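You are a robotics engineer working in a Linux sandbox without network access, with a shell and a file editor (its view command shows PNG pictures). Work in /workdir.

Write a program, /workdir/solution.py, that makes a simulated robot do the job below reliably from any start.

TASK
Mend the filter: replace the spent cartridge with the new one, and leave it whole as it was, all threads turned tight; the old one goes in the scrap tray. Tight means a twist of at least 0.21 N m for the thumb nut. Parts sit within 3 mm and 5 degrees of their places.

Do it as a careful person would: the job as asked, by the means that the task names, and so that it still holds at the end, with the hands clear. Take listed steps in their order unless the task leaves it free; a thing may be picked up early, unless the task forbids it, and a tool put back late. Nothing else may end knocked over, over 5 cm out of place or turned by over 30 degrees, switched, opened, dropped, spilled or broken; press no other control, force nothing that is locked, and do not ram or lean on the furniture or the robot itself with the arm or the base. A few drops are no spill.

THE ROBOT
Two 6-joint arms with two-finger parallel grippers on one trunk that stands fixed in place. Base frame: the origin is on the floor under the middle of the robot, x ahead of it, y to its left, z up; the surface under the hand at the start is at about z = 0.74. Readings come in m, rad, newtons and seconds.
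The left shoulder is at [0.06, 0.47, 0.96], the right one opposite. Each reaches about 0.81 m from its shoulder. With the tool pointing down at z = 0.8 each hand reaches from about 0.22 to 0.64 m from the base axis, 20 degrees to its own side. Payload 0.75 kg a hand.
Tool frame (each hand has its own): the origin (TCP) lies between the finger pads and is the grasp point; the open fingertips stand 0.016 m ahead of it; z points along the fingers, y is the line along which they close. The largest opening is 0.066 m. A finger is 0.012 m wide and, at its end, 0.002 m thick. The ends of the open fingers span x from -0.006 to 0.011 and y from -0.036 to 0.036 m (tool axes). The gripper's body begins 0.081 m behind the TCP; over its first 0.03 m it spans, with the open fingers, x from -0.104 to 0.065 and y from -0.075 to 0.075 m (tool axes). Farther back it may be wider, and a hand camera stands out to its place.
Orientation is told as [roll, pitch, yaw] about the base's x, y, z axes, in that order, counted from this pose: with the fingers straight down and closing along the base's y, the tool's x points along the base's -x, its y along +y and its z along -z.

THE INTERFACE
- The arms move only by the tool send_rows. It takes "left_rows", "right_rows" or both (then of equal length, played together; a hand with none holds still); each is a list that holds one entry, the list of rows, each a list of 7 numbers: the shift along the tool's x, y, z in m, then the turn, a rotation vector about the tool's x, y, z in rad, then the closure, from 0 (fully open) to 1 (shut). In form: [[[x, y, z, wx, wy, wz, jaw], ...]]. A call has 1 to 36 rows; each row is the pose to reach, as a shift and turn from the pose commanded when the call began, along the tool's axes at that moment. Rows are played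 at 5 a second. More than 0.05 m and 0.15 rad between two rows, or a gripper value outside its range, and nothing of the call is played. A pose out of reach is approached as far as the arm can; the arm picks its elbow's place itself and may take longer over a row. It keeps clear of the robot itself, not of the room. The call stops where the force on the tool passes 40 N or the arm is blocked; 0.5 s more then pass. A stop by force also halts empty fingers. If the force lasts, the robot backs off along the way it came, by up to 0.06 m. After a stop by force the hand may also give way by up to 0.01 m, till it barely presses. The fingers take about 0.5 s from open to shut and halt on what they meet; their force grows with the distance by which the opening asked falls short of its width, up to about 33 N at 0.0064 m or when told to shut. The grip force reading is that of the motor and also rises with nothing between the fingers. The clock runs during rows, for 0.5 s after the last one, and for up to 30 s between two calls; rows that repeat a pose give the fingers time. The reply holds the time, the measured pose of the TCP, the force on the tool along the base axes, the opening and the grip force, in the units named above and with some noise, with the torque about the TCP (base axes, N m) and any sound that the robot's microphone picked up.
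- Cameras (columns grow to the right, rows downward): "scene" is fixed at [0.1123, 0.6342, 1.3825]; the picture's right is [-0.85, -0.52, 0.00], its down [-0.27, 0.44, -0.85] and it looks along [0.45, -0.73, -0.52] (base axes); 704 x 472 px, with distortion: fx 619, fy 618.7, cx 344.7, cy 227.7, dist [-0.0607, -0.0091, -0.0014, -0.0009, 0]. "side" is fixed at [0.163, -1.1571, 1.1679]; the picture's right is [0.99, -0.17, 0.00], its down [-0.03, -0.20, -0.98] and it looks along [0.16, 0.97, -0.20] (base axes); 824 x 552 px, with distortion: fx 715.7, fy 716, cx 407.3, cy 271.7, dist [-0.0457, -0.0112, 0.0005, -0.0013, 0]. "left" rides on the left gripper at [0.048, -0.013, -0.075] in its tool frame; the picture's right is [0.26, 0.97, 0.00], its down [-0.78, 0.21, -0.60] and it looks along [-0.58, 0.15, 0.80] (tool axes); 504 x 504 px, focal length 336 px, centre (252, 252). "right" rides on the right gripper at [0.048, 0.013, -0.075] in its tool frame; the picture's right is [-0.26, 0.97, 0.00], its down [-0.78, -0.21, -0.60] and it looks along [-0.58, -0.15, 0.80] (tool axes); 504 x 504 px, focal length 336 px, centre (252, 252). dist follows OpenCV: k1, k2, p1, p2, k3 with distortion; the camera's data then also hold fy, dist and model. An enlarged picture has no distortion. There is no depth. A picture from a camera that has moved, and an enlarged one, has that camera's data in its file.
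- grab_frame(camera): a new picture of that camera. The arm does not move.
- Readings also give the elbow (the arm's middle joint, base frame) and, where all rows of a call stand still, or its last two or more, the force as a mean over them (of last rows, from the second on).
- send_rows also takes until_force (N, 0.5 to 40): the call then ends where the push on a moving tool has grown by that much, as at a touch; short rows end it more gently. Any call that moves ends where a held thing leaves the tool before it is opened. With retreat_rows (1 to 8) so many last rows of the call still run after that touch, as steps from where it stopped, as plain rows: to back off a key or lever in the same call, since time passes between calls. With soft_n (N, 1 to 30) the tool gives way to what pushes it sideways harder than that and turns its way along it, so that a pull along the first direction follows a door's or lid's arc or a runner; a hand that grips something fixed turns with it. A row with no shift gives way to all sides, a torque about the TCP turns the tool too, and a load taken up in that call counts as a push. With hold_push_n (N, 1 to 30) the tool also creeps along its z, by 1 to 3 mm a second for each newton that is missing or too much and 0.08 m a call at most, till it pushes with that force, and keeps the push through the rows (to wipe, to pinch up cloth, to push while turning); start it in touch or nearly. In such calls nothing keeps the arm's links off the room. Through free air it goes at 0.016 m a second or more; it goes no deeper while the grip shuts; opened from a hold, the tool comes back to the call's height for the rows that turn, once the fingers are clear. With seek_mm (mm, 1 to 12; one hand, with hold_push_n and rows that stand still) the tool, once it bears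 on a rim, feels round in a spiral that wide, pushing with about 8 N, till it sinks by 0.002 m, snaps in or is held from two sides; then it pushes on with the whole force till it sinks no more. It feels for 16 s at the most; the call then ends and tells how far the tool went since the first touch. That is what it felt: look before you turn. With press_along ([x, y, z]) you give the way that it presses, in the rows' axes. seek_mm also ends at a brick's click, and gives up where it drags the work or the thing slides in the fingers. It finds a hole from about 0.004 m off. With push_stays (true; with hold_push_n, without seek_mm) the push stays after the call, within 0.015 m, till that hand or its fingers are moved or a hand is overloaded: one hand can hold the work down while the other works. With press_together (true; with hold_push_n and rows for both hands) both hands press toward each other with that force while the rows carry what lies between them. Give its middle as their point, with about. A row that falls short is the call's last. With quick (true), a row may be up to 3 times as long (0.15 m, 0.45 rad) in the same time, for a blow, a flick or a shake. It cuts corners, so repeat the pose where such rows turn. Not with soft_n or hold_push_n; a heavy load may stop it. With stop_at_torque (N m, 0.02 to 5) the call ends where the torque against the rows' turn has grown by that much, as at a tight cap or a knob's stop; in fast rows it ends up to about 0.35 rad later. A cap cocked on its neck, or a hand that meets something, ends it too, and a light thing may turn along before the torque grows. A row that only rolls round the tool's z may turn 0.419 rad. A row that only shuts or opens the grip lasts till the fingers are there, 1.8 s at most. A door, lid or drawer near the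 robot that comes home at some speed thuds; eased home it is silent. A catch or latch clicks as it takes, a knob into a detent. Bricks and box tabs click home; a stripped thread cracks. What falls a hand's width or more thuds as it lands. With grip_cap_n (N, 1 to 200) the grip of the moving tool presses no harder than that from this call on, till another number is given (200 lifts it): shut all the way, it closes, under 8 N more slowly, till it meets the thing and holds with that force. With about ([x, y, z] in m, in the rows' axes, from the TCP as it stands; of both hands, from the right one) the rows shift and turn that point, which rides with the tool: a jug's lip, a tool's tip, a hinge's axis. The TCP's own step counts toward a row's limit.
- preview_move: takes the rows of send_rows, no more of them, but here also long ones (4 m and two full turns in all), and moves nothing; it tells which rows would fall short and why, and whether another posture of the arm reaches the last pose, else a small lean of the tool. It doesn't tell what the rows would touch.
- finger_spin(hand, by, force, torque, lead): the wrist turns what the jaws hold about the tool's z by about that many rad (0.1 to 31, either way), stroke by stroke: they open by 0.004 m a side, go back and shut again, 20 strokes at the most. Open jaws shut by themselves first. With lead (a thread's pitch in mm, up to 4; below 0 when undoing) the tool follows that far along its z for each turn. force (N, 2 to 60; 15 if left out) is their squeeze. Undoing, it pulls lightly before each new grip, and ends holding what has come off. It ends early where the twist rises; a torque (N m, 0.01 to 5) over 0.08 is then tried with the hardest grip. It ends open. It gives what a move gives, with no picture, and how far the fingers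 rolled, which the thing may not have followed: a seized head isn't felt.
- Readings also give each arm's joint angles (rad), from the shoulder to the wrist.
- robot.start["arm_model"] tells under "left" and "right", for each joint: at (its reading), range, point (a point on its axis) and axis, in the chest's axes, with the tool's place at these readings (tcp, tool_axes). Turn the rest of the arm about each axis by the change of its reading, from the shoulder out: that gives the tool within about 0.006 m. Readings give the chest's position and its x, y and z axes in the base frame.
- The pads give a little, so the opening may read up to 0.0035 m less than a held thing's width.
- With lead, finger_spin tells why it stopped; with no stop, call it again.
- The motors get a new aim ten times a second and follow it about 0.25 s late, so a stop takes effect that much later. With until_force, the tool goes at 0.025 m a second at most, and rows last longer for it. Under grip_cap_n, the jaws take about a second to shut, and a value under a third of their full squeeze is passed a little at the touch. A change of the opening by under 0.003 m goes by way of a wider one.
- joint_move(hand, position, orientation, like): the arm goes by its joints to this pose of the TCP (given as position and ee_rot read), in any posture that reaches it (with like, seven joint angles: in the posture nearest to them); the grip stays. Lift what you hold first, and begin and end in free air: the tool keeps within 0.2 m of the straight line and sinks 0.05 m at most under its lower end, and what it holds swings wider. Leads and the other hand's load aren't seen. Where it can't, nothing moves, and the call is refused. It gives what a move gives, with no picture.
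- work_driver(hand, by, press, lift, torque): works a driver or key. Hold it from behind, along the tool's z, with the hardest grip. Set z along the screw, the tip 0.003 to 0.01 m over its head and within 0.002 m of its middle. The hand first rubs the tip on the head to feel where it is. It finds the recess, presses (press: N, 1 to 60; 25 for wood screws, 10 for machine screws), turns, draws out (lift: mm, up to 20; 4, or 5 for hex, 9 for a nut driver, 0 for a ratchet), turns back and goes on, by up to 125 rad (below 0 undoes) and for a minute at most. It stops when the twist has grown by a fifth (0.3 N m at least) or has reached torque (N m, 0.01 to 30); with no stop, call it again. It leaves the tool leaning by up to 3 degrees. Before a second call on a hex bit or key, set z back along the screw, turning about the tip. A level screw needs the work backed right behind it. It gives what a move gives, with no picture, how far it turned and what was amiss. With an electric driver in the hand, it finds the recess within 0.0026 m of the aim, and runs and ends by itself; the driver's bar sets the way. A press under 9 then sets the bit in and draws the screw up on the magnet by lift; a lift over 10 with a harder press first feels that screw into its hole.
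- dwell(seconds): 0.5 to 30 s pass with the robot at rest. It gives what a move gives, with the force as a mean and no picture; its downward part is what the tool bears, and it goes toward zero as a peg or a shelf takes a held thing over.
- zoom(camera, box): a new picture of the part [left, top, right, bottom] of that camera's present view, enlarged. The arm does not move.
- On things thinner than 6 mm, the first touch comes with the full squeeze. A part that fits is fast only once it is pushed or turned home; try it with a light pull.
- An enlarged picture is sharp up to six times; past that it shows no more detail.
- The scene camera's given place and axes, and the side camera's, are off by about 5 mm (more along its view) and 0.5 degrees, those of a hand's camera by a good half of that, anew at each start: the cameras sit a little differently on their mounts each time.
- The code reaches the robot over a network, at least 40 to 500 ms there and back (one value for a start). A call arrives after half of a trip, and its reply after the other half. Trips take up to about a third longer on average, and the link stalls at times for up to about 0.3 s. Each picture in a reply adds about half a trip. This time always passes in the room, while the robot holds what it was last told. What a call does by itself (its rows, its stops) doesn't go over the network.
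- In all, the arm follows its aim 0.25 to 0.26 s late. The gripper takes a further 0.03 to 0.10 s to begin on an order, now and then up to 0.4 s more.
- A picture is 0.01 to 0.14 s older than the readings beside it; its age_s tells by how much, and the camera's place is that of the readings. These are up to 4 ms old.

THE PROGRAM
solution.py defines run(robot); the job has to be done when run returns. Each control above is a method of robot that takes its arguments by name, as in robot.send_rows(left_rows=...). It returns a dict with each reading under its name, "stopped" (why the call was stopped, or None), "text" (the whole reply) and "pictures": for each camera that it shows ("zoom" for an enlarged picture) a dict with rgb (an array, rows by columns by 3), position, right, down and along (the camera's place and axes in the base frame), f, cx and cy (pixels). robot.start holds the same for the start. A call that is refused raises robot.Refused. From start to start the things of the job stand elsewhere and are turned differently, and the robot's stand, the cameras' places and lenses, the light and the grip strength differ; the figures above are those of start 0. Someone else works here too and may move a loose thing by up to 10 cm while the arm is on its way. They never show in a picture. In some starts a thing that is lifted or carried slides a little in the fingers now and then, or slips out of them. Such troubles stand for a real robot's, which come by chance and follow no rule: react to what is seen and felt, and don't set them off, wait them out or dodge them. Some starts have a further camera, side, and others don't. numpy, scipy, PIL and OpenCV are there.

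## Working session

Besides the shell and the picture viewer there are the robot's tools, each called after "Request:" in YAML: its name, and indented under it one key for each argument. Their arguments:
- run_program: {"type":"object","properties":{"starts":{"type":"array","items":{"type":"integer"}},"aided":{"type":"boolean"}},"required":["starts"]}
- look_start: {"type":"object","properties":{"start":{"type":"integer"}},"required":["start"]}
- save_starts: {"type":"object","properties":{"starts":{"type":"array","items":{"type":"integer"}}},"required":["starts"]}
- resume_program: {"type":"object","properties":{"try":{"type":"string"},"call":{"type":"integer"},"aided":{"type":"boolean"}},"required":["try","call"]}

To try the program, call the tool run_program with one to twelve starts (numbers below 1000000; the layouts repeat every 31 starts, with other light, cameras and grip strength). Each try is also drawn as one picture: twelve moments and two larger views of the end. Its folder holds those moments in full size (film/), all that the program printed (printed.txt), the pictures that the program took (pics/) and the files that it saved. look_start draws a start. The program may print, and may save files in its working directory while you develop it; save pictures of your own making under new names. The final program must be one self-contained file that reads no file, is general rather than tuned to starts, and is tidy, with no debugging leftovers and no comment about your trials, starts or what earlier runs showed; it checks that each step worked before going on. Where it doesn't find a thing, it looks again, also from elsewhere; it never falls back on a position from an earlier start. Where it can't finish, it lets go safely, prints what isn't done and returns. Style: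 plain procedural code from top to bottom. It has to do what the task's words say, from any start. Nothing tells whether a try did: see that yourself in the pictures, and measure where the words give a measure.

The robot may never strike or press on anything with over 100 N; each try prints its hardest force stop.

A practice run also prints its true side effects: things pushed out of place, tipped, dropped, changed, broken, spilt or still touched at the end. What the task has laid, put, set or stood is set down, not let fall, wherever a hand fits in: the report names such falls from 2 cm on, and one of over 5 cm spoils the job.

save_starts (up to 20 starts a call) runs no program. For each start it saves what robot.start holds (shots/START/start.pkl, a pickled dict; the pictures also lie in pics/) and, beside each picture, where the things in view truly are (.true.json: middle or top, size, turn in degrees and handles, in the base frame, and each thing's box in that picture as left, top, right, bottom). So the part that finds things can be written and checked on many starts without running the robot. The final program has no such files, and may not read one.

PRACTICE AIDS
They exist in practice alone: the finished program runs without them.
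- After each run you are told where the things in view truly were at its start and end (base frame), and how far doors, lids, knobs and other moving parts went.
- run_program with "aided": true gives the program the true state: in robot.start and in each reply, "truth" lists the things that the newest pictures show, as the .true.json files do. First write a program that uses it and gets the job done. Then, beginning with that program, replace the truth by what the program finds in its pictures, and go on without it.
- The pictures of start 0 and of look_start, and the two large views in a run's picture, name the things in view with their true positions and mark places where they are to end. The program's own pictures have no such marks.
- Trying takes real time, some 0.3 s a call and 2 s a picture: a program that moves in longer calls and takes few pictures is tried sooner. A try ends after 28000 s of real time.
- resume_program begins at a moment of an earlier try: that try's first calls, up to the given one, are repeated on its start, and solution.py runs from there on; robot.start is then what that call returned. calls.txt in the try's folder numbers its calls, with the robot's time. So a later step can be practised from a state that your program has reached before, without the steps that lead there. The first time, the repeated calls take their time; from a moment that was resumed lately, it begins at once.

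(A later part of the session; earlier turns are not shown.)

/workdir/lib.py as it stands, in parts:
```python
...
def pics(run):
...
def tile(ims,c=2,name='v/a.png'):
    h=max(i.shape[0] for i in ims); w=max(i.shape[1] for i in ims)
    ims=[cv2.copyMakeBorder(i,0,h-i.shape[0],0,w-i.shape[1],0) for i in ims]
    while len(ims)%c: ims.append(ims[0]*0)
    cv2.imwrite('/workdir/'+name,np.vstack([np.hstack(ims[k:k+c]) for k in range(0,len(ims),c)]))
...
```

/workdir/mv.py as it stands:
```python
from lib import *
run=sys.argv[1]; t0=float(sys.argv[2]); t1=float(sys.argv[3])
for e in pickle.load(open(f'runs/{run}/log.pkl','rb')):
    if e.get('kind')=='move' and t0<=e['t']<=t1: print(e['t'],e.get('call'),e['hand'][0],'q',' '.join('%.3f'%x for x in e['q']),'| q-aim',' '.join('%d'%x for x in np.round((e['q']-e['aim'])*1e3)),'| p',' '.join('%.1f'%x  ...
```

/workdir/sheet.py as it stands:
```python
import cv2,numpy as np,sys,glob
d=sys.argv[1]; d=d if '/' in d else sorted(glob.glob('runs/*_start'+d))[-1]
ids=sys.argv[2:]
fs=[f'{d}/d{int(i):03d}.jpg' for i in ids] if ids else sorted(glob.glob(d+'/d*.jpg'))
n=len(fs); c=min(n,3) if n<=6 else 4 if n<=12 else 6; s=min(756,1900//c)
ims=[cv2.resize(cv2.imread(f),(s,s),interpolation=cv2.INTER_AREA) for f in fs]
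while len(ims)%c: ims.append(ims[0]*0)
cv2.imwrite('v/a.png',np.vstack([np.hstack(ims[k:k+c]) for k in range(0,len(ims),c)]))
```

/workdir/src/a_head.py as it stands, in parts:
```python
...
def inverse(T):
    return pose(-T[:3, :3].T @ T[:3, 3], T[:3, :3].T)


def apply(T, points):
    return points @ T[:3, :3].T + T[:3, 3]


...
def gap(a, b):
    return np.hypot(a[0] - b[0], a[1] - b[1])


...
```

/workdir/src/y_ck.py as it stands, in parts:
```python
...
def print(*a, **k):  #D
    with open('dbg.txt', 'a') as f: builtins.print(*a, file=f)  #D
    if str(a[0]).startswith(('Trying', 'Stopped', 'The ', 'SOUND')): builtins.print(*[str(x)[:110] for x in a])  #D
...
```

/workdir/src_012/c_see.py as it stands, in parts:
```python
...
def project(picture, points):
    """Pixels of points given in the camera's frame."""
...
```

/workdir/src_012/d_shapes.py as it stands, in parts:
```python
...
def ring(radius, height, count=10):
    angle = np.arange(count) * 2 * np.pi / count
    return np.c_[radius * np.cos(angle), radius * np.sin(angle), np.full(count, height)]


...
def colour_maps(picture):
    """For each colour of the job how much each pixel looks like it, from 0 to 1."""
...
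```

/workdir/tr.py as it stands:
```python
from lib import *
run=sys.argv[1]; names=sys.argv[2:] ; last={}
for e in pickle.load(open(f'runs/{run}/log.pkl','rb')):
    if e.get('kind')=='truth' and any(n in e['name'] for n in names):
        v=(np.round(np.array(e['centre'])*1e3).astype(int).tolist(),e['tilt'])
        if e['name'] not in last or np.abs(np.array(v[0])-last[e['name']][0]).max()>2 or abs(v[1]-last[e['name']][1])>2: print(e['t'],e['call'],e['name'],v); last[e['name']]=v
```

```bash
cd /workdir; ls runs | tail -30; cat runs/015_start4/dbg.txt | tail -60; ls runs/015_start4; cat runs/015_start4/calls.txt | sed -n 70,110p
```

```text
012_start18
012_start4
012_start5
012_start8
013_start1
013_start4
014_start0
014_start1
014_start10
014_start13
014_start16
014_start18
014_start19
014_start2
014_start23
014_start3
014_start4
014_start7
015_start0
015_start1
015_start10
015_start13
015_start16
015_start18
015_start19
015_start2
015_start23
015_start3
015_start4
015_start7
  see new [10.9, 8.4, 1.8, -0.8, 1.1] match 0.23 106
  candidate new [477.5, 515.0, 740.0] 0.56
  see new [9.1, 5.4, 3.9, -1.6, 3.1] match 0.29 114
  candidate new [664.2, 373.3, 740.0] 0.67
  see new [-18.8, -7.9, -4.6, 0.8, -11.8] match 0.13 344
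  candidate new [715.8, 381.7, 740.0] 0.66
  see new [0.8, 16.0, -0.4, -3.2, -0.5] match 0.14 344
  candidate new [685.0, 375.0, 740.0] 0.65
  see new [11.0, -20.7, 3.5, 6.8, -0.2] match 0.16 346
spot [-134.8, 174.7, -0.0] margins [10.5, 80.0, 600.1, 60.6, 10.9, 251.4]
  grip nut [-0.9, -0.2, -2.6, -1.6, 72.7] match 0.78 77 w 0.0286
      TRUE nut [-133.0, 174.0, 175.0] yaw 120.0 tilt 5 mine-true [-1.3, -0.3, -1.1] t 144.2
  ground table 189 1.0
  grip nut [-0.4, 0.1, 0.1, -1.3, 12.5] match 0.71 77 w 0.0286
      TRUE nut [-134.0, 175.0, 35.0] yaw 120.0 tilt 1 mine-true [-1.6, 0.4, -0.5] t 147.1
  down [0.6, -0.5, -0.3] [-0.8   0.7   0.9  -0.07 -0.11  0.05]
  see nut [-0.3, -0.0, -0.1, 2.7, 0.6] match 0.66 128
      TRUE nut [-133.0, 174.0, 10.0] yaw 120.0 tilt 0 mine-true [-1.2, 0.2, 0.2] t 153.2
== mark step1 call 86 t 153.2
  candidate new [732.5, -5.0, 740.0] 0.61
  see new [-4.3, -5.9, -1.0, 3.9, -4.0] match 0.08 346
  candidate new [722.5, 25.0, 740.0] 0.56
  see new [-0.9, -1.9, -1.0, 0.7, 2.0] match 0.16 284
  candidate new [472.5, 340.0, 740.0] 0.54
  see new [0.9, 7.2, -1.2, -5.9, -2.2] match 0.55 149
  candidate new [472.5, 342.5, 740.0] 0.71
  see new [-1.3, 4.5, -0.3, 2.5, 1.9] match 0.62 231
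  candidate new [500.0, 340.0, 740.0] 0.59
  see new [4.7, 9.3, -0.3, -1.4, -8.9] match 0.19 198
  candidate new [725.0, 7.5, 740.0] 0.58
  see new [-5.1, -5.7, -0.7, 0.8, -2.3] match 0.08 346
  candidate new [473.3, 345.0, 740.0] 0.85
  see new [-2.1, 1.4, -1.2, 3.9, 2.0] match 0.61 340
  candidate new [716.0, 381.0, 740.0] 0.66
  see new [-0.7, -0.6, 1.4, -5.3, 1.1] match 0.10 344
  candidate new [666.4, 374.3, 740.0] 0.66
  see new [-19.5, -8.3, -4.9, 1.6, -13.7] match 0.12 344
spot [-129.8, 64.7, -0.0] margins [15.0, 159.2, 362.3, 15.0, 119.3, 166.7, 24.6]
  hand left fix [-0.6, 0.8, 1.5, -2.4, -0.8, -4.9] match 0.56 433
  see bell [-0.8, 1.0, 1.3, 1.9, 1.3] match 0.59 226
  see bell [0.1, -0.1, 0.5, 0.3, 0.8] match 0.57 194
      TRUE bell [-1.0, 0.0, 82.0] yaw -90.0 tilt 0 mine-true [-0.0, 0.5, 1.8] t 172.5
  grip bell [-0.7, -0.3, 0.1, -1.0, 2.1] match 0.58 169 w 0.0567
      TRUE bell [0.0, 0.0, 216.0] yaw -90.0 tilt 0 mine-true [-1.0, 1.2, 2.2] t 175.9
  grip bell [-0.1, 0.2, 0.3, 0.3, 0.0] match 0.63 169 w 0.0567
      TRUE bell [-128.0, 63.0, 217.0] yaw -95.0 tilt 0 mine-true [-1.9, 0.3, 1.1] t 179.0
  ground table 10 0.8
STOP stopped in row 10 (left hand): the held thing left the tool; the commanded pose is now the measured one 181.7
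Trying again: stopped in row 10 (left hand): the held thing left the tool; the commanded pose is now the measured one
   truth [('new cartridge', [0.478, 0.342, 0.787], 0), ('filter bell', [0.273, 0.413, 0.029], 90), ('thumb nut', [0.35, 0.244, 0.75], 0), ('spent cartridge', [0.483, 0.07, 0.817], 0), ('scrap tray', [0.473, -0.145, 0.754], 0)]
  hand left fix [0.1, 0.1, 0.2, -0.4, -0.7, 1.3] match 0.60 413
  see bell [-6.0, -3.8, -2.0, -4.3, -1.5] match 0.19 233
   truth [('new cartridge', [0.478, 0.342, 0.787], 0), ('filter bell', [0.272, 0.413, 0.029], 90), ('thumb nut', [0.35, 0.244, 0.75], 0), ('spent cartridge', [0.483, 0.07, 0.817], 0), ('scrap tray', [0.473, -0.145, 0.754], 0)]
  candidate bell [380.0, -565.0, 740.0] 0.59
  see bell [-7.4, 2.9, -0.9, -1.3, -31.4] match 0.20 238
  candidate bell [410.0, -565.0, 740.0] 0.53
  see bell [-8.8, 1.1, -1.0, -6.1, 0.6] match 0.21 212
  candidate bell [387.5, -555.0, 740.0] 0.52
  see bell [7.0, 2.2, 0.4, 3.0, 8.1] match 0.24 199
Stopped: the filter bell was not found. Not done: take the bell off, put the spent cartridge in the scrap tray, fit the new cartridge, put the bell on, screw the thumb nut tight.
calls.txt
ck_step0.pkl
ck_step1.pkl
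d001.jpg
d002.jpg
d003.jpg
d004.jpg
d005.jpg
d006.jpg
d007.jpg
d008.jpg
d009.jpg
d010.jpg
d011.jpg
d012.jpg
d013.jpg
d014.jpg
d015.jpg
d016.jpg
d017.jpg
d018.jpg
d019.jpg
d020.jpg
d021.jpg
d022.jpg
d023.jpg
d024.jpg
d025.jpg
d026.jpg
d027.jpg
d028.jpg
d029.jpg
d030.jpg
d031.jpg
d032.jpg
d033.jpg
d034.jpg
d035.jpg
d036.jpg
d037.jpg
d038.jpg
d039.jpg
d040.jpg
d041.jpg
d042.jpg
d043.jpg
d044.jpg
dbg.txt
film
film.png
log.pkl
pics
printed.txt
solution.py
70 129.2 s send_rows
71 131.1 s send_rows
72 131.2 s grab_frame
73 135.1 s send_rows
74 135.1 s grab_frame
75 137.4 s send_rows
76 137.4 s grab_frame
77 139.6 s send_rows
78 139.7 s grab_frame
79 144.2 s send_rows
80 144.2 s grab_frame
81 147.1 s send_rows
82 147.2 s grab_frame
83 149.7 s send_rows
84 151.0 s send_rows
85 153.2 s send_rows
86 153.3 s grab_frame
87 156.8 s send_rows
88 156.8 s grab_frame
89 159.1 s send_rows
90 159.1 s grab_frame
91 161.3 s send_rows
92 161.4 s grab_frame
93 166.0 s send_rows
94 166.1 s grab_frame
95 168.5 s send_rows
96 168.6 s grab_frame
97 171.1 s send_rows
98 171.2 s grab_frame
99 172.5 s send_rows
100 175.9 s send_rows
101 175.9 s grab_frame
102 179.0 s send_rows
103 179.1 s grab_frame
104 181.7 s send_rows
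105 181.7 s grab_frame
106 183.3 s send_rows
107 185.3 s send_rows
108 186.3 s joint_move
109 188.5 s send_rows
110 188.6 s grab_frame
```

```bash
cd /workdir; export OPENBLAS_NUM_THREADS=1; cat runs/015_start4/printed.txt | tail -20; python3 mv.py 015_start4 170 184; python3 tr.py 015_start4 bell nut; python3 sheet.py runs/015_start4 25 26 27 28 29; ls runs/015_start4/film
```

```text
Trying again: stopped in row 10 (left hand): the held thing left the tool; the commanded pose is now the measured one
Stopped: the filter bell was not found. Not done: take the bell off, put the spent cartridge in the scrap tray
171.1 97 l q 0.749 0.738 1.114 0.024 1.058 0.030 | q-aim 1 18 7 -2 2 5 | p 477.6 77.0 865.7 | F 2 -2 0 w 0.0658 
172.5 99 l q 0.749 0.739 1.113 0.024 1.060 0.030 | q-aim 1 19 6 -1 4 5 | p 477.4 77.1 865.8 | F -0 -0 0 w 0.0567 
175.9 100 l q 0.748 0.698 0.733 0.024 1.484 0.027 | q-aim 0 27 0 -2 7 1 | p 478.1 77.4 1000.0 | F -2 2 -2 w 0.0567 
179.0 102 l q 0.843 0.154 1.600 0.026 1.156 0.028 | q-aim 2 20 6 1 -1 4 | p 349.1 139.6 999.7 | F 1 -0 -1 w 0.0567 
181.7 104 l q 0.843 0.301 1.841 0.023 0.782 0.026 | q-aim 0 16 7 0 1 0 | p 346.6 143.2 872.7 | F 0 -0 -3 w 0.0000 stopped in row 10 (left hand): the held thing left the tool;
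183.3 106 l q 0.843 0.300 1.836 0.023 0.790 0.026 | q-aim 0 14 2 0 9 0 | p 347.1 142.8 874.6 | F 0 -0 -3 w 0.0659 
1.3 1 filter bell ([483, 70, 822], 0)
1.3 1 thumb nut ([483, 70, 884], 0)
57.7 38 thumb nut ([483, 70, 887], 0)
88.1 51 thumb nut ([483, 70, 890], 0)
110.7 61 thumb nut ([484, 70, 895], 0)
115.5 64 thumb nut ([483, 70, 892], 0)
120.2 66 thumb nut ([483, 70, 895], 0)
123.7 67 thumb nut ([483, 70, 892], 1)
125.4 68 thumb nut ([483, 70, 897], 1)
127.4 69 thumb nut ([483, 70, 906], 1)
129.2 70 thumb nut ([483, 70, 914], 2)
131.1 71 thumb nut ([484, 68, 920], 1)
135.1 73 thumb nut ([225, 214, 1016], 13)
137.4 75 thumb nut ([312, 297, 1012], 15)
139.6 77 thumb nut ([359, 405, 1012], 15)
144.2 79 thumb nut ([350, 244, 915], 5)
147.1 81 thumb nut ([349, 245, 775], 1)
149.7 83 thumb nut ([350, 244, 751], 0)
175.9 100 filter bell ([483, 70, 956], 0)
179.0 102 filter bell ([355, 133, 957], 0)
181.7 104 filter bell ([273, 413, 29], 90)
00_0s.png
01_15s.png
02_29s.png
03_50s.png
04_70s.png
05_90s.png
06_104s.png
07_125s.png
08_153s.png
09_182s.png
10_204s.png
11_239s.png
```

View /workdir/v/a.png

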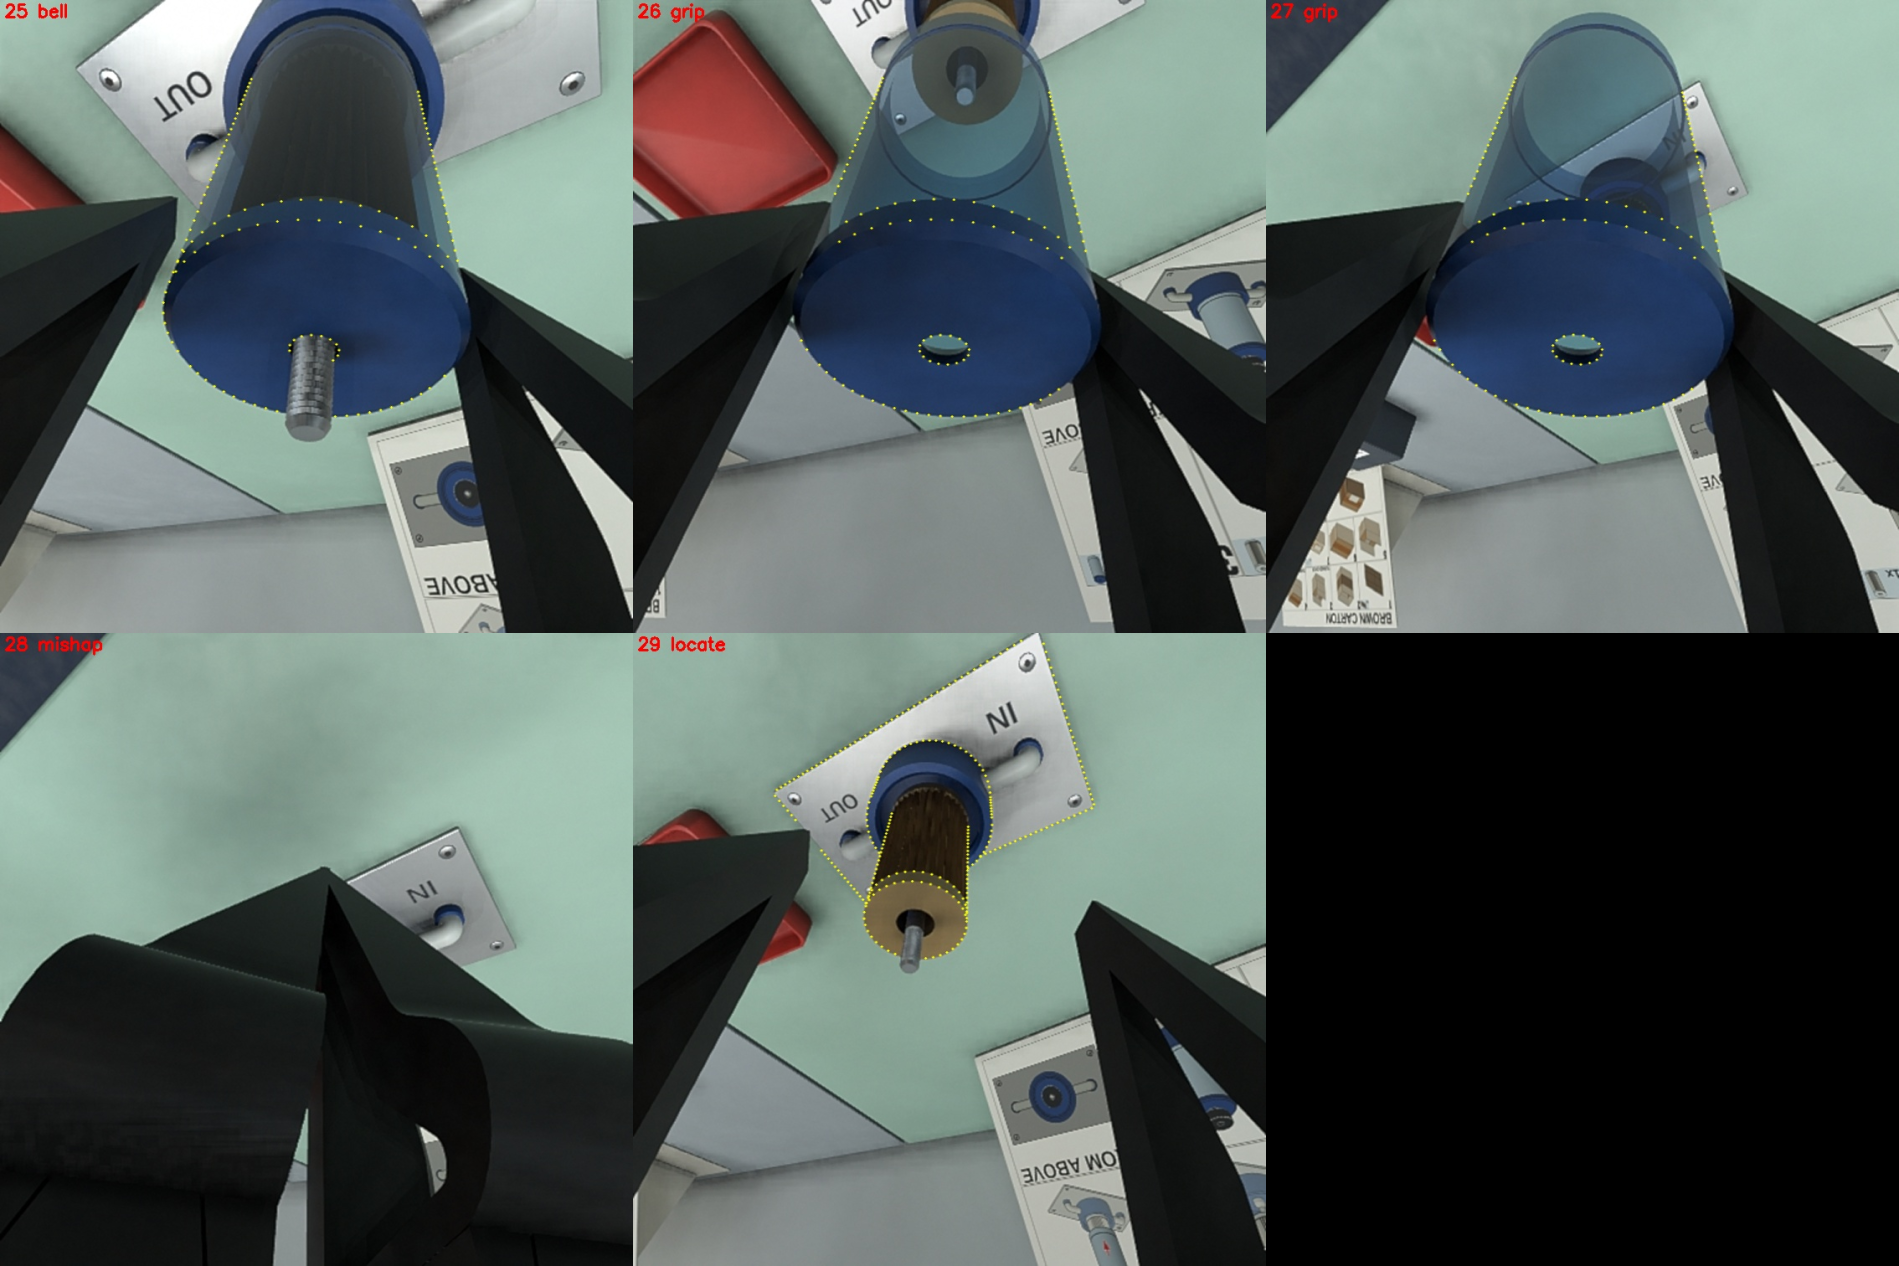

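```bash
cd /workdir; export OPENBLAS_NUM_THREADS=1; grep -l "left the tool" runs/*/printed.txt runs/*/dbg.txt 2>/dev/null; cat > ev.py <<'E'
from lib import *
for d in sorted(glob.glob('runs/01[2-9]_*')+glob.glob('runs/0[2-9]*')):
    if len(sys.argv)>1 and not any(a in d for a in sys.argv[1:]): continue
    try: L=pickle.load(open(d+'/log.pkl','rb'))
    except Exception as e: continue
    for e in L:
        if isinstance(e,dict) and e.get('kind')=='move' and e['stopped'] and 'torque' not in e['stopped'] and 'twist' not in e['stopped']:
            print(d[5:],e['t'],e.get('call'),e['hand'],e['holds'],np.round(e['tcp'][:3,3],3),e['stopped'][:110])
E
python3 ev.py; python3 - <<'E'
import pickle
for e in pickle.load(open('/workdir/runs/015_start4/log.pkl','rb')):
    if e.get('kind')=='move' and e['stopped']: print(e['text'])
E
```

```text
runs/012_start0/printed.txt
runs/012_start1/printed.txt
runs/012_start4/printed.txt
runs/015_start0/printed.txt
runs/015_start16/printed.txt
runs/015_start2/printed.txt
runs/015_start4/printed.txt
runs/015_start7/printed.txt
runs/015_start0/dbg.txt
runs/015_start16/dbg.txt
runs/015_start2/dbg.txt
runs/015_start4/dbg.txt
runs/015_start7/dbg.txt
time: 181.7
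left_position: [0.3512, 0.1385, 0.8716]
left_ee_rot: [-0.026, -0.217, -0.798]
left_force: [0.2, -0.3, -3.1]
left_torque: [-0.06, -0.08, 0.02]
left_gripper_width: 0.0
left_finger_force: 23.5
left_joint angles: [0.843, 0.302, 0.0, 1.841, 0.023, 0.782, 0.026]
left_elbow: [0.1567, 0.3588, 1.2306]
right_position: [0.3263, -0.3311, 1.0288]
right_ee_rot: [-0.035, 0.173, 0.44]
right_force: [0.7, -0.7, -0.5]
right_torque: [-0.03, 0.02, 0.0]
right_gripper_width: 0.0663
right_finger_force: 0.0
right_joint angles: [0.497, -0.073, 0.0, 1.772, -0.024, 1.62, 0.054]
right_elbow: [0.092, -0.4521, 1.2619]
left joints allow a turn about the tool's z of: [2.967, -2.967]
chest position: [-0.0, -0.0001, 0.9601]
chest axes: [[1.0, 0.0, 0.0], [0.0, 1.0, 0.0], [0.0, 0.0, 1.0]]
heard: thud, thud, thud
stopped in row 10 (left hand): the held thing left the tool; the commanded pose is now the measured oneTraceback (most recent call last):
  File "/workdir/ev.py", line 8, in <module>
    print(d[5:],e['t'],e.get('call'),e['hand'],e['holds'],np.round(e['tcp'][:3,3],3),e['stopped'][:110])
                                                                   ~^^^^^^^
KeyError: 'tcp'
```

```bash
cd /workdir; grep -H "  grip" runs/015_*/dbg.txt | awk '{gsub(/[\[\],]/,""); if (($4)^2>9 || ($6)^2>16 || ($8)^2>60^2) print}' | head -70
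```

```text
runs/015_start0/dbg.txt:  grip nut -1.3 -0.5 -4.5 -3.5 117.5 match 0.76 79 w 0.0287
runs/015_start1/dbg.txt:  grip spent 7.7 -0.2 -7.9 -2.7 -103.9 match 0.67 258 w 0.0447
runs/015_start1/dbg.txt:  grip spent 1.0 -0.2 -5.4 -1.3 -11.0 match 0.67 265 w 0.0449
runs/015_start18/dbg.txt:  grip spent 4.2 -0.9 -3.2 -1.4 -53.3 match 0.69 234 w 0.0447
runs/015_start2/dbg.txt:  grip nut -0.7 -0.0 -2.8 1.3 132.1 match 0.75 74 w 0.0285
runs/015_start4/dbg.txt:  grip nut -0.9 -0.2 -2.6 -1.6 72.7 match 0.78 77 w 0.0286
runs/015_start7/dbg.txt:  grip nut 0.5 0.1 4.5 -12.7 50.5 match 0.60 73 w 0.0294
runs/015_start7/dbg.txt:  grip nut -0.4 0.0 -0.8 -8.5 111.7 match 0.54 74 w 0.0288
```

```bash
cd /workdir; export OPENBLAS_NUM_THREADS=1; sed -i "s/np.round(e\['tcp'\]\[:3,3\],3)/np.round(e.get('tcp',np.eye(4))[:3,3],3)/" ev.py; python3 ev.py; cat runs/015_start1/dbg.txt | grep -v "candidate\|see new" | tail -50
```

```text
012_start0 74.2 None left nut [0. 0. 0.] stopped in row 6 (left hand): the held thing left the tool; the commanded pose is now the measured one
012_start1 64.1 None right nut [0. 0. 0.] stopped in row 8 (right hand): the force on the tool passed its limit at 40 N (the readings are from after the
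012_start1 65.6 None right nut [0. 0. 0.] stopped in row 4 (right hand): the force on the tool passed its limit at 40 N (the readings are from after the
012_start1 68.3 None right nut [0. 0. 0.] stopped in row 10 (right hand): the held thing left the tool; the commanded pose is now the measured one
012_start1 85.8 None right bell [0. 0. 0.] stopped in row 9 (right hand): the held thing left the tool; the commanded pose is now the measured one
012_start4 53.2 None left nut [0. 0. 0.] stopped in row 4 (left hand): the force on the tool passed its limit at 40 N (the readings are from after the 
012_start4 55.0 None left nut [0. 0. 0.] stopped in row 6 (left hand): the held thing left the tool; the commanded pose is now the measured one
015_start0 135.7 73 left None [0.463 0.043 0.904] stopped in row 6 (left hand): the held thing left the tool; the commanded pose is now the measured one
015_start0 200.2 106 left None [0.463 0.045 0.903] stopped in row 7 (left hand): the held thing left the tool; the commanded pose is now the measured one
015_start0 300.5 155 left None [0.464 0.046 0.902] stopped in row 7 (left hand): the held thing left the tool; the commanded pose is now the measured one
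015_start16 174.5 83 left None [0.487 0.107 0.907] stopped in row 7 (left hand): the held thing left the tool; the commanded pose is now the measured one
015_start16 228.8 109 left None [0.484 0.114 0.898] stopped in row 7 (left hand): the force on the tool passed its limit at 46 N (the readings are from after the 
015_start16 272.9 131 left None [0.481 0.113 0.902] stopped in row 7 (left hand): the force on the tool passed its limit at 41 N (the readings are from after the 
015_start16 374.1 175 left None [0.488 0.107 0.907] stopped in row 6 (left hand): the held thing left the tool; the commanded pose is now the measured one
015_start16 501.7 231 left None [0.487 0.106 0.909] stopped in row 6 (left hand): the held thing left the tool; the commanded pose is now the measured one
015_start16 570.1 263 left None [0.471 0.108 0.902] stopped in row 8 (left hand): the force on the tool passed its limit at 44 N (the readings are from after the 
015_start19 133.5 76 right None [ 0.239 -0.167  0.763] stopped in row 2 (right hand): the arm was blocked (arm near the robot's body); the commanded pose is now the 
015_start2 237.9 123 right spent [0.434 0.048 0.941] stopped in row 10 (right hand): the held thing left the tool; the commanded pose is now the measured one
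015_start23 243.1 125 right spent [ 0.448 -0.045  0.905] stopped in row 10 (right hand): the force on the tool passed its limit at 52 N (the readings are from after th
015_start4 181.7 104 left bell [0.347 0.143 0.873] stopped in row 10 (left hand): the held thing left the tool; the commanded pose is now the measured one
015_start7 146.6 79 left None [0.491 0.1   0.907] stopped in row 7 (left hand): the held thing left the tool; the commanded pose is now the measured one
015_start7 242.0 125 left None [0.493 0.101 0.904] stopped in row 7 (left hand): the held thing left the tool; the commanded pose is now the measured one
  ground red 92 0.11
Trying again: the place for the spent cartridge has changed
   truth [('new cartridge', [0.356, 0.128, 0.787], 0), ('filter bell', [0.302, -0.089, 0.792], 0), ('thumb nut', [0.289, -0.311, 0.75], 0), ('spent cartridge', [0.43, -0.246, 0.95], 0), ('scrap tray', [0.423, -0.245, 0.754], 0)]
  grip spent [-0.3, -0.1, -0.3, 0.5, 1.1] match 0.62 233 w 0.0447
      TRUE spent [-3.0, -216.0, 210.0] yaw -111.0 tilt 0 mine-true [0.5, -0.9, 2.3] t 215.0
  grip spent [0.2, 0.1, 0.1, -0.6, -1.9] match 0.62 233 w 0.0447
      TRUE spent [-4.0, -215.0, 210.0] yaw -110.0 tilt 1 mine-true [0.2, -1.5, 1.7] t 237.2
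  ground red 89 0.13
Trying again: the place for the spent cartridge has changed
   truth [('new cartridge', [0.356, 0.128, 0.787], 0), ('filter bell', [0.302, -0.089, 0.792], 0), ('thumb nut', [0.289, -0.311, 0.75], 0), ('spent cartridge', [0.429, -0.245, 0.95], 1), ('scrap tray', [0.423, -0.245, 0.754], 0)]
  grip spent [-0.1, 0.1, 0.0, 0.3, 0.1] match 0.62 233 w 0.0447
      TRUE spent [-5.0, -216.0, 210.0] yaw -111.0 tilt 1 mine-true [0.6, -1.0, 2.1] t 239.1
  grip spent [3.0, -0.1, -1.6, 3.2, -36.6] match 0.63 234 w 0.0447
      TRUE spent [-4.0, -216.0, 208.0] yaw -114.0 tilt 1 mine-true [0.2, -1.2, 2.1] t 261.9
  ground red 103 0.12
Trying again: the place for the spent cartridge has changed
   truth [('new cartridge', [0.356, 0.128, 0.787], 0), ('filter bell', [0.302, -0.089, 0.792], 0), ('thumb nut', [0.289, -0.311, 0.75], 0), ('spent cartridge', [0.429, -0.246, 0.948], 1), ('scrap tray', [0.423, -0.245, 0.754], 0)]
  grip spent [-0.2, 0.0, 0.2, -1.3, -2.1] match 0.65 232 w 0.0447
      TRUE spent [-5.0, -216.0, 210.0] yaw -114.0 tilt 1 mine-true [0.9, -0.9, 1.6] t 263.8
  grip spent [-0.1, 0.2, 0.1, 1.4, -0.3] match 0.64 232 w 0.0447
      TRUE spent [-5.0, -215.0, 210.0] yaw -114.0 tilt 1 mine-true [0.6, -1.5, 1.6] t 286.1
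  ground red 98 0.12
Trying again: the place for the spent cartridge has changed
   truth [('new cartridge', [0.356, 0.128, 0.787], 0), ('filter bell', [0.302, -0.089, 0.792], 0), ('thumb nut', [0.289, -0.311, 0.75], 0), ('spent cartridge', [0.428, -0.245, 0.95], 1), ('scrap tray', [0.423, -0.245, 0.754], 0)]
  grip spent [0.1, -0.2, -0.4, -0.5, 1.2] match 0.65 233 w 0.0447
      TRUE spent [-5.0, -216.0, 211.0] yaw -114.0 tilt 1 mine-true [1.0, -0.8, 1.4] t 288.0
  grip spent [7.7, -0.2, -7.9, -2.7, -103.9] match 0.67 258 w 0.0447
      TRUE spent [-2.0, -214.0, 202.0] yaw -114.0 tilt 5 mine-true [1.0, -1.5, 1.8] t 310.6
  ground red 132 0.1
Trying again: the place for the spent cartridge has changed
   truth [('new cartridge', [0.356, 0.128, 0.787], 0), ('filter bell', [0.302, -0.089, 0.792], 0), ('thumb nut', [0.289, -0.311, 0.75], 0), ('spent cartridge', [0.431, -0.244, 0.942], 5), ('scrap tray', [0.423, -0.245, 0.754], 0)]
  grip spent [0.2, 0.1, -0.3, 0.9, 2.7] match 0.66 256 w 0.0447
      TRUE spent [1.0, -213.0, 210.0] yaw -115.0 tilt 1 mine-true [0.7, -0.8, 1.4] t 312.9
  grip spent [1.0, -0.2, -5.4, -1.3, -11.0] match 0.67 265 w 0.0449
      TRUE spent [-5.0, -217.0, 204.0] yaw -114.0 tilt 1 mine-true [0.7, -0.6, 2.2] t 335.4
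  ground red 91 0.11
Trying again: the place for the spent cartridge has changed
Stopped: it kept going wrong. Not done: put the spent cartridge in the scrap tray, fit the new cartridge, put the bell on, screw the thumb nut tight.
   truth [('new cartridge', [0.356, 0.128, 0.787], 0), ('filter bell', [0.302, -0.089, 0.792], 0), ('thumb nut', [0.289, -0.311, 0.75], 0), ('spent cartridge', [0.428, -0.247, 0.944], 1), ('scrap tray', [0.423, -0.245, 0.754], 0)]
  grip spent [-0.2, 0.1, -0.4, -0.2, 0.2] match 0.67 265 w 0.0449
      TRUE spent [-6.0, -217.0, 210.0] yaw -115.0 tilt 1 mine-true [0.2, -1.5, 1.4] t 337.3
spot [-131.3, -216.9, 0.0] margins [-6.0, 52.4, 682.7, 123.5]
  grip spent [-0.6, 0.1, 0.4, 0.9, 4.7] match 0.69 265 w 0.0449
      TRUE spent [-132.0, -215.0, 211.0] yaw -102.0 tilt 1 mine-true [-0.3, -1.9, 1.7] t 348.7
  ground table 83 0.99
  grip spent [0.7, 0.3, -0.0, -0.7, -5.2] match 0.70 263 w 0.0449
      TRUE spent [-133.0, -216.0, 68.0] yaw -103.0 tilt 1 mine-true [0.8, -1.8, 1.5] t 351.8
  down [1.3, 1.5, 1.5] [-0.9  -0.5   6.9  -0.12  0.03 -0.03]
  see spent [-0.2, -0.4, -0.1, 2.8, -5.5] match 0.66 318
      TRUE spent [-131.0, -214.0, 47.0] yaw -103.0 tilt 0 mine-true [1.0, -1.4, 1.5] t 357.9
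```

```bash
cd /workdir; export OPENBLAS_NUM_THREADS=1; cat > t1.py <<'E'
from lib import *
ims=[]
for run in ('015_start1','015_start18','015_start3','015_start23','015_start0','015_start10'):
    P=pics(run)
    for n,p in P.items():
        th=p['things']
        if p['name']=='grip' and 'tray' in th and gap(th['spent'][:3,3],th['tray'][:3,3])<0.02:
            im=p['rgb'][:,:,::-1].copy()
            red=colour_maps(p)['red']
            uv=project(p,apply(inverse(p['pose']),ring(0.04,0.0,30)+th['tray'][:3,3]))
            im2=cv2.cvtColor((red*255).astype(np.uint8),cv2.COLOR_GRAY2BGR)
            for u,v in uv: cv2.circle(im,(int(u),int(v)),2,(0,255,255),-1); cv2.circle(im2,(int(u),int(v)),2,(0,255,255),-1)
            ims+= [im[:300],im2[:300]]; break
tile(ims,4)
E
python3 t1.py
```

```text
(no output)
```

View /workdir/v/a.png

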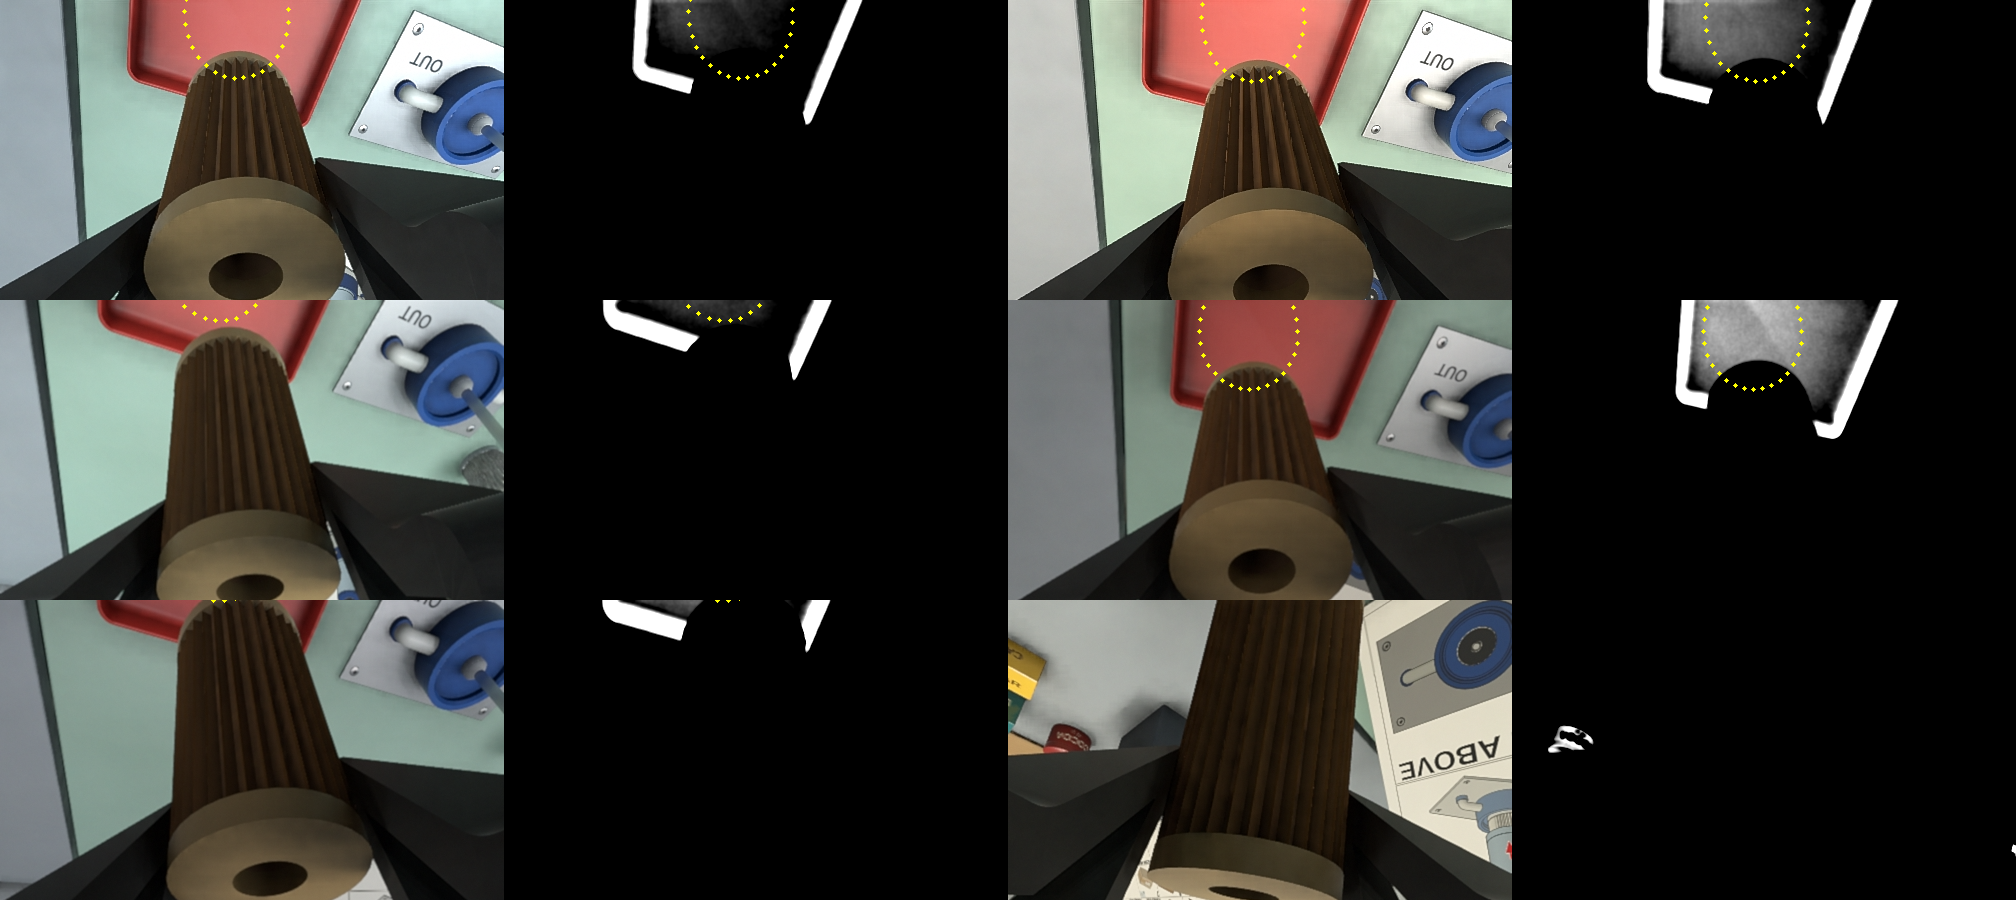

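```bash
cd /workdir; export OPENBLAS_NUM_THREADS=1; python3 mv.py 015_start19 122 175; grep -v "candidate\|see new" runs/015_start19/dbg.txt | sed -n '/^spot/,+22p' | cut -c1-220| head -40; python3 mv.py 015_start23 236 250;  python3 tr.py 015_start23 spent | head -5
```

```text
126.4 70 r q 1.039 0.063 1.958 -0.003 1.096 -0.019 | q-aim 0 19 8 -2 -5 -2 | p 239.9 -165.3 925.4 | F 2 2 -1 w 0.0285 
129.3 72 r q 1.040 0.363 2.107 0.000 0.650 -0.023 | q-aim 2 17 4 0 0 -5 | p 238.7 -165.3 784.7 | F 0 1 -1 w 0.0285 
131.3 74 r q 1.038 0.420 2.111 0.002 0.593 -0.026 | q-aim -2 0 0 5 29 -10 | p 238.6 -166.6 763.8 | F 1 1 1 w 0.0285 
132.7 75 r q 1.039 0.420 2.114 -0.000 0.588 -0.025 | q-aim -2 1 3 3 24 -9 | p 238.6 -166.9 763.3 | F 0 1 2 w 0.0659 
133.5 76 r q 1.039 0.421 2.114 -0.003 0.590 -0.022 | q-aim 0 13 4 0 0 0 | p 238.7 -167.4 763.2 | F 1 1 -0 w 0.0659 stopped in row 2 (right hand): the arm was blocked (arm near
134.9 78 r q 1.039 0.421 2.115 -0.003 0.588 -0.022 | q-aim 0 12 5 0 -2 0 | p 238.7 -167.4 763.1 | F 1 1 -0 w 0.0659 
137.5 79 r q 1.036 0.046 1.925 0.002 1.149 -0.024 | q-aim -2 19 -2 5 -1 -1 | p 240.1 -164.8 940.3 | F 1 1 0 w 0.0659 
140.7 81 r q 0.890 0.220 1.689 -0.001 1.051 -0.016 | q-aim 3 12 5 0 3 3 | p 338.4 -125.5 942.4 | F -2 -2 -1 w 0.0659 
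143.7 84 r q 1.000 -0.112 1.806 0.000 1.569 -0.017 | q-aim 2 5 11 1 0 4 | p 220.4 -218.3 1030.7 | F -0 -0 0 w 0.0659 
146.0 86 r q 0.595 -0.101 1.801 -0.003 1.571 -0.025 | q-aim 3 13 8 -1 2 2 | p 306.6 -300.5 1028.9 | F 0 -0 -1 w 0.0659 
148.3 88 r q 0.185 -0.096 1.796 -0.002 1.569 -0.033 | q-aim -4 14 8 0 0 -3 | p 353.8 -411.5 1028.8 | F 3 -0 -0 w 0.0659 
151.0 90 r q 0.488 -0.098 1.805 -0.000 1.566 -0.028 | q-aim -3 16 13 2 -3 0 | p 322.7 -327.1 1026.8 | F 1 1 -0 w 0.0659 
153.4 91 l q 0.997 -0.077 1.777 0.038 1.567 -0.028 | q-aim -5 22 -1 1 7 -4 | p 223.4 217.4 1028.9 | F 0 0 -2 w 0.0661 
155.7 93 l q 0.602 -0.079 1.785 0.040 1.557 -0.019 | q-aim 0 20 8 2 -2 4 | p 307.6 299.9 1026.9 | F -0 1 -0 w 0.0661 
158.1 95 l q 0.201 -0.073 1.779 0.038 1.564 -0.021 | q-aim -2 25 2 0 4 3 | p 354.9 410.6 1027.1 | F 1 -0 0 w 0.0661 
160.8 97 l q 0.504 -0.078 1.782 0.039 1.561 -0.023 | q-aim 2 21 5 1 1 1 | p 323.3 325.0 1027.5 | F 0 -1 -1 w 0.0661 
163.2 98 r q -0.007 -0.087 1.788 -0.005 1.574 -0.023 | q-aim 6 20 3 -2 4 8 | p 360.4 -468.8 1028.2 | F 2 0 0 w 0.0659 
165.5 100 r q 0.393 -0.099 1.802 -0.002 1.566 -0.028 | q-aim 2 13 11 0 -3 0 | p 335.5 -352.6 1028.0 | F -0 0 -1 w 0.0659 
167.8 102 r q 0.795 -0.103 1.803 -0.005 1.569 -0.021 | q-aim 0 13 9 -3 0 3 | p 268.9 -255.5 1028.9 | F 1 1 -1 w 0.0659 
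170.1 104 r q 1.205 -0.098 1.805 -0.000 1.566 -0.014 | q-aim 4 19 9 1 -2 4 | p 167.3 -189.5 1026.9 | F 1 2 0 w 0.0659 
173.5 106 r q 0.488 -0.103 1.804 -0.002 1.568 -0.028 | q-aim -4 11 12 0 -1 -1 | p 322.5 -327.8 1028.5 | F 0 -1 -2 w 0.0659 
spot [-141.4, -90.6, 0.0] margins [5.9, 74.3, 617.2, 7.9, 112.1, 5.4]
  grip nut [-0.2, -0.0, -0.0, -0.4, -2.9] match 0.75 74 w 0.0285
      TRUE nut [-142.0, -92.0, 175.0] yaw 170.0 tilt 0 mine-true [0.9, 1.2, -0.1] t 126.4
  ground table 182 1.0
  grip nut [0.2, -0.2, 0.2, 1.7, 4.1] match 0.70 73 w 0.0285
      TRUE nut [-142.0, -93.0, 34.0] yaw 170.0 tilt 0 mine-true [-0.0, 2.3, 0.3] t 129.3
  down [-0.9, -1.6, 3.0] [ 0.9   1.4   0.9  -0.09  0.08 -0.02]
STOP stopped in row 2 (right hand): the arm was blocked (arm near the robot's body); the commanded pose is now the measured one 133.5
Trying again: stopped in row 2 (right hand): the arm was blocked (arm near the robot's body); the commanded pose is now the measured one
   truth [('new cartridge', [0.332, 0.075, 0.787], 0), ('filter bell', [0.383, -0.08, 0.822], 0), ('thumb nut', [0.241, -0.174, 0.75], 0), ('spent cartridge', [0.383, -0.08, 0.817], 0), ('scrap tray', [0.373, -0.295, 0.7
  hand right fix [-1.3, -0.6, 0.6, -0.6, -0.6, -0.3] match 0.54 408
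  see nut [-5.5, 3.6, -2.5, -1.4, -0.9] match 0.11 128
   truth [('new cartridge', [0.332, 0.075, 0.787], 0), ('filter bell', [0.383, -0.08, 0.822], 0), ('thumb nut', [0.241, -0.174, 0.75], 0), ('spent cartridge', [0.383, -0.08, 0.817], 0), ('scrap tray', [0.373, -0.295, 0.7
  see nut [-3.1, -6.4, -0.7, 0.6, 0.9] match 0.23 82
  see nut [-4.5, 1.4, 0.2, 0.1, 0.8] match 0.15 58
  see nut [-3.1, 1.2, 0.3, 0.1, -0.3] match 0.20 33
  see nut [0.8, -1.5, -0.2, 0.4, 0.4] match 0.23 128
  see nut [-5.5, -1.2, -0.3, 1.4, -1.3] match 0.18 128
  see nut [5.1, -1.7, 0.3, 3.1, 0.7] match 0.14 128
  see nut [0.7, -2.4, -0.1, 0.2, -1.4] match 0.33 104
  see nut [3.6, 2.6, -0.7, -0.5, 1.6] match 0.08 128
  see nut [-0.9, -0.4, -0.3, -1.0, 3.5] match 0.11 128
  see nut [-0.6, 1.2, 0.0, -0.4, 0.8] match 0.07 128
236.4 121 r q 0.837 0.769 1.087 0.086 1.105 0.045 | q-aim -2 16 10 -2 3 1 | p 448.5 -47.0 851.7 | F -4 -3 -0 w 0.0660 
238.8 123 r q 0.841 0.773 1.086 0.089 1.101 0.042 | q-aim 0 22 8 1 -2 -2 | p 447.3 -44.6 850.2 | F 2 3 1 w 0.0660 
240.4 124 r q 0.841 0.773 1.086 0.089 1.100 0.042 | q-aim 0 22 8 1 -3 -2 | p 447.4 -44.6 850.2 | F 3 3 1 w 0.0449 
243.1 125 r q 0.840 0.766 0.906 0.088 1.333 0.051 | q-aim 0 21 8 0 0 0 | p 448.4 -44.8 905.5 | F 4 6 5 w 0.0072 stopped in row 10 (right hand): the force on the tool passed
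245.4 127 r q 0.840 0.763 0.913 0.087 1.332 0.052 | q-aim 0 18 14 -1 -1 0 | p 447.8 -45.6 905.2 | F 2 2 1 w 0.0659 
247.4 128 r q 0.840 0.756 0.824 0.086 1.437 0.051 | q-aim 0 23 18 -1 -3 -1 | p 447.1 -46.8 935.5 | F 0 -0 -2 w 0.0659 
1.9 1 spent cartridge ([433, -30, 817], 0)
278.4 146 spent cartridge ([432, -30, 950], 0)
283.0 148 spent cartridge ([425, -264, 952], 1)
286.6 150 spent cartridge ([426, -265, 812], 1)
289.6 152 spent cartridge ([428, -264, 791], 0)
```

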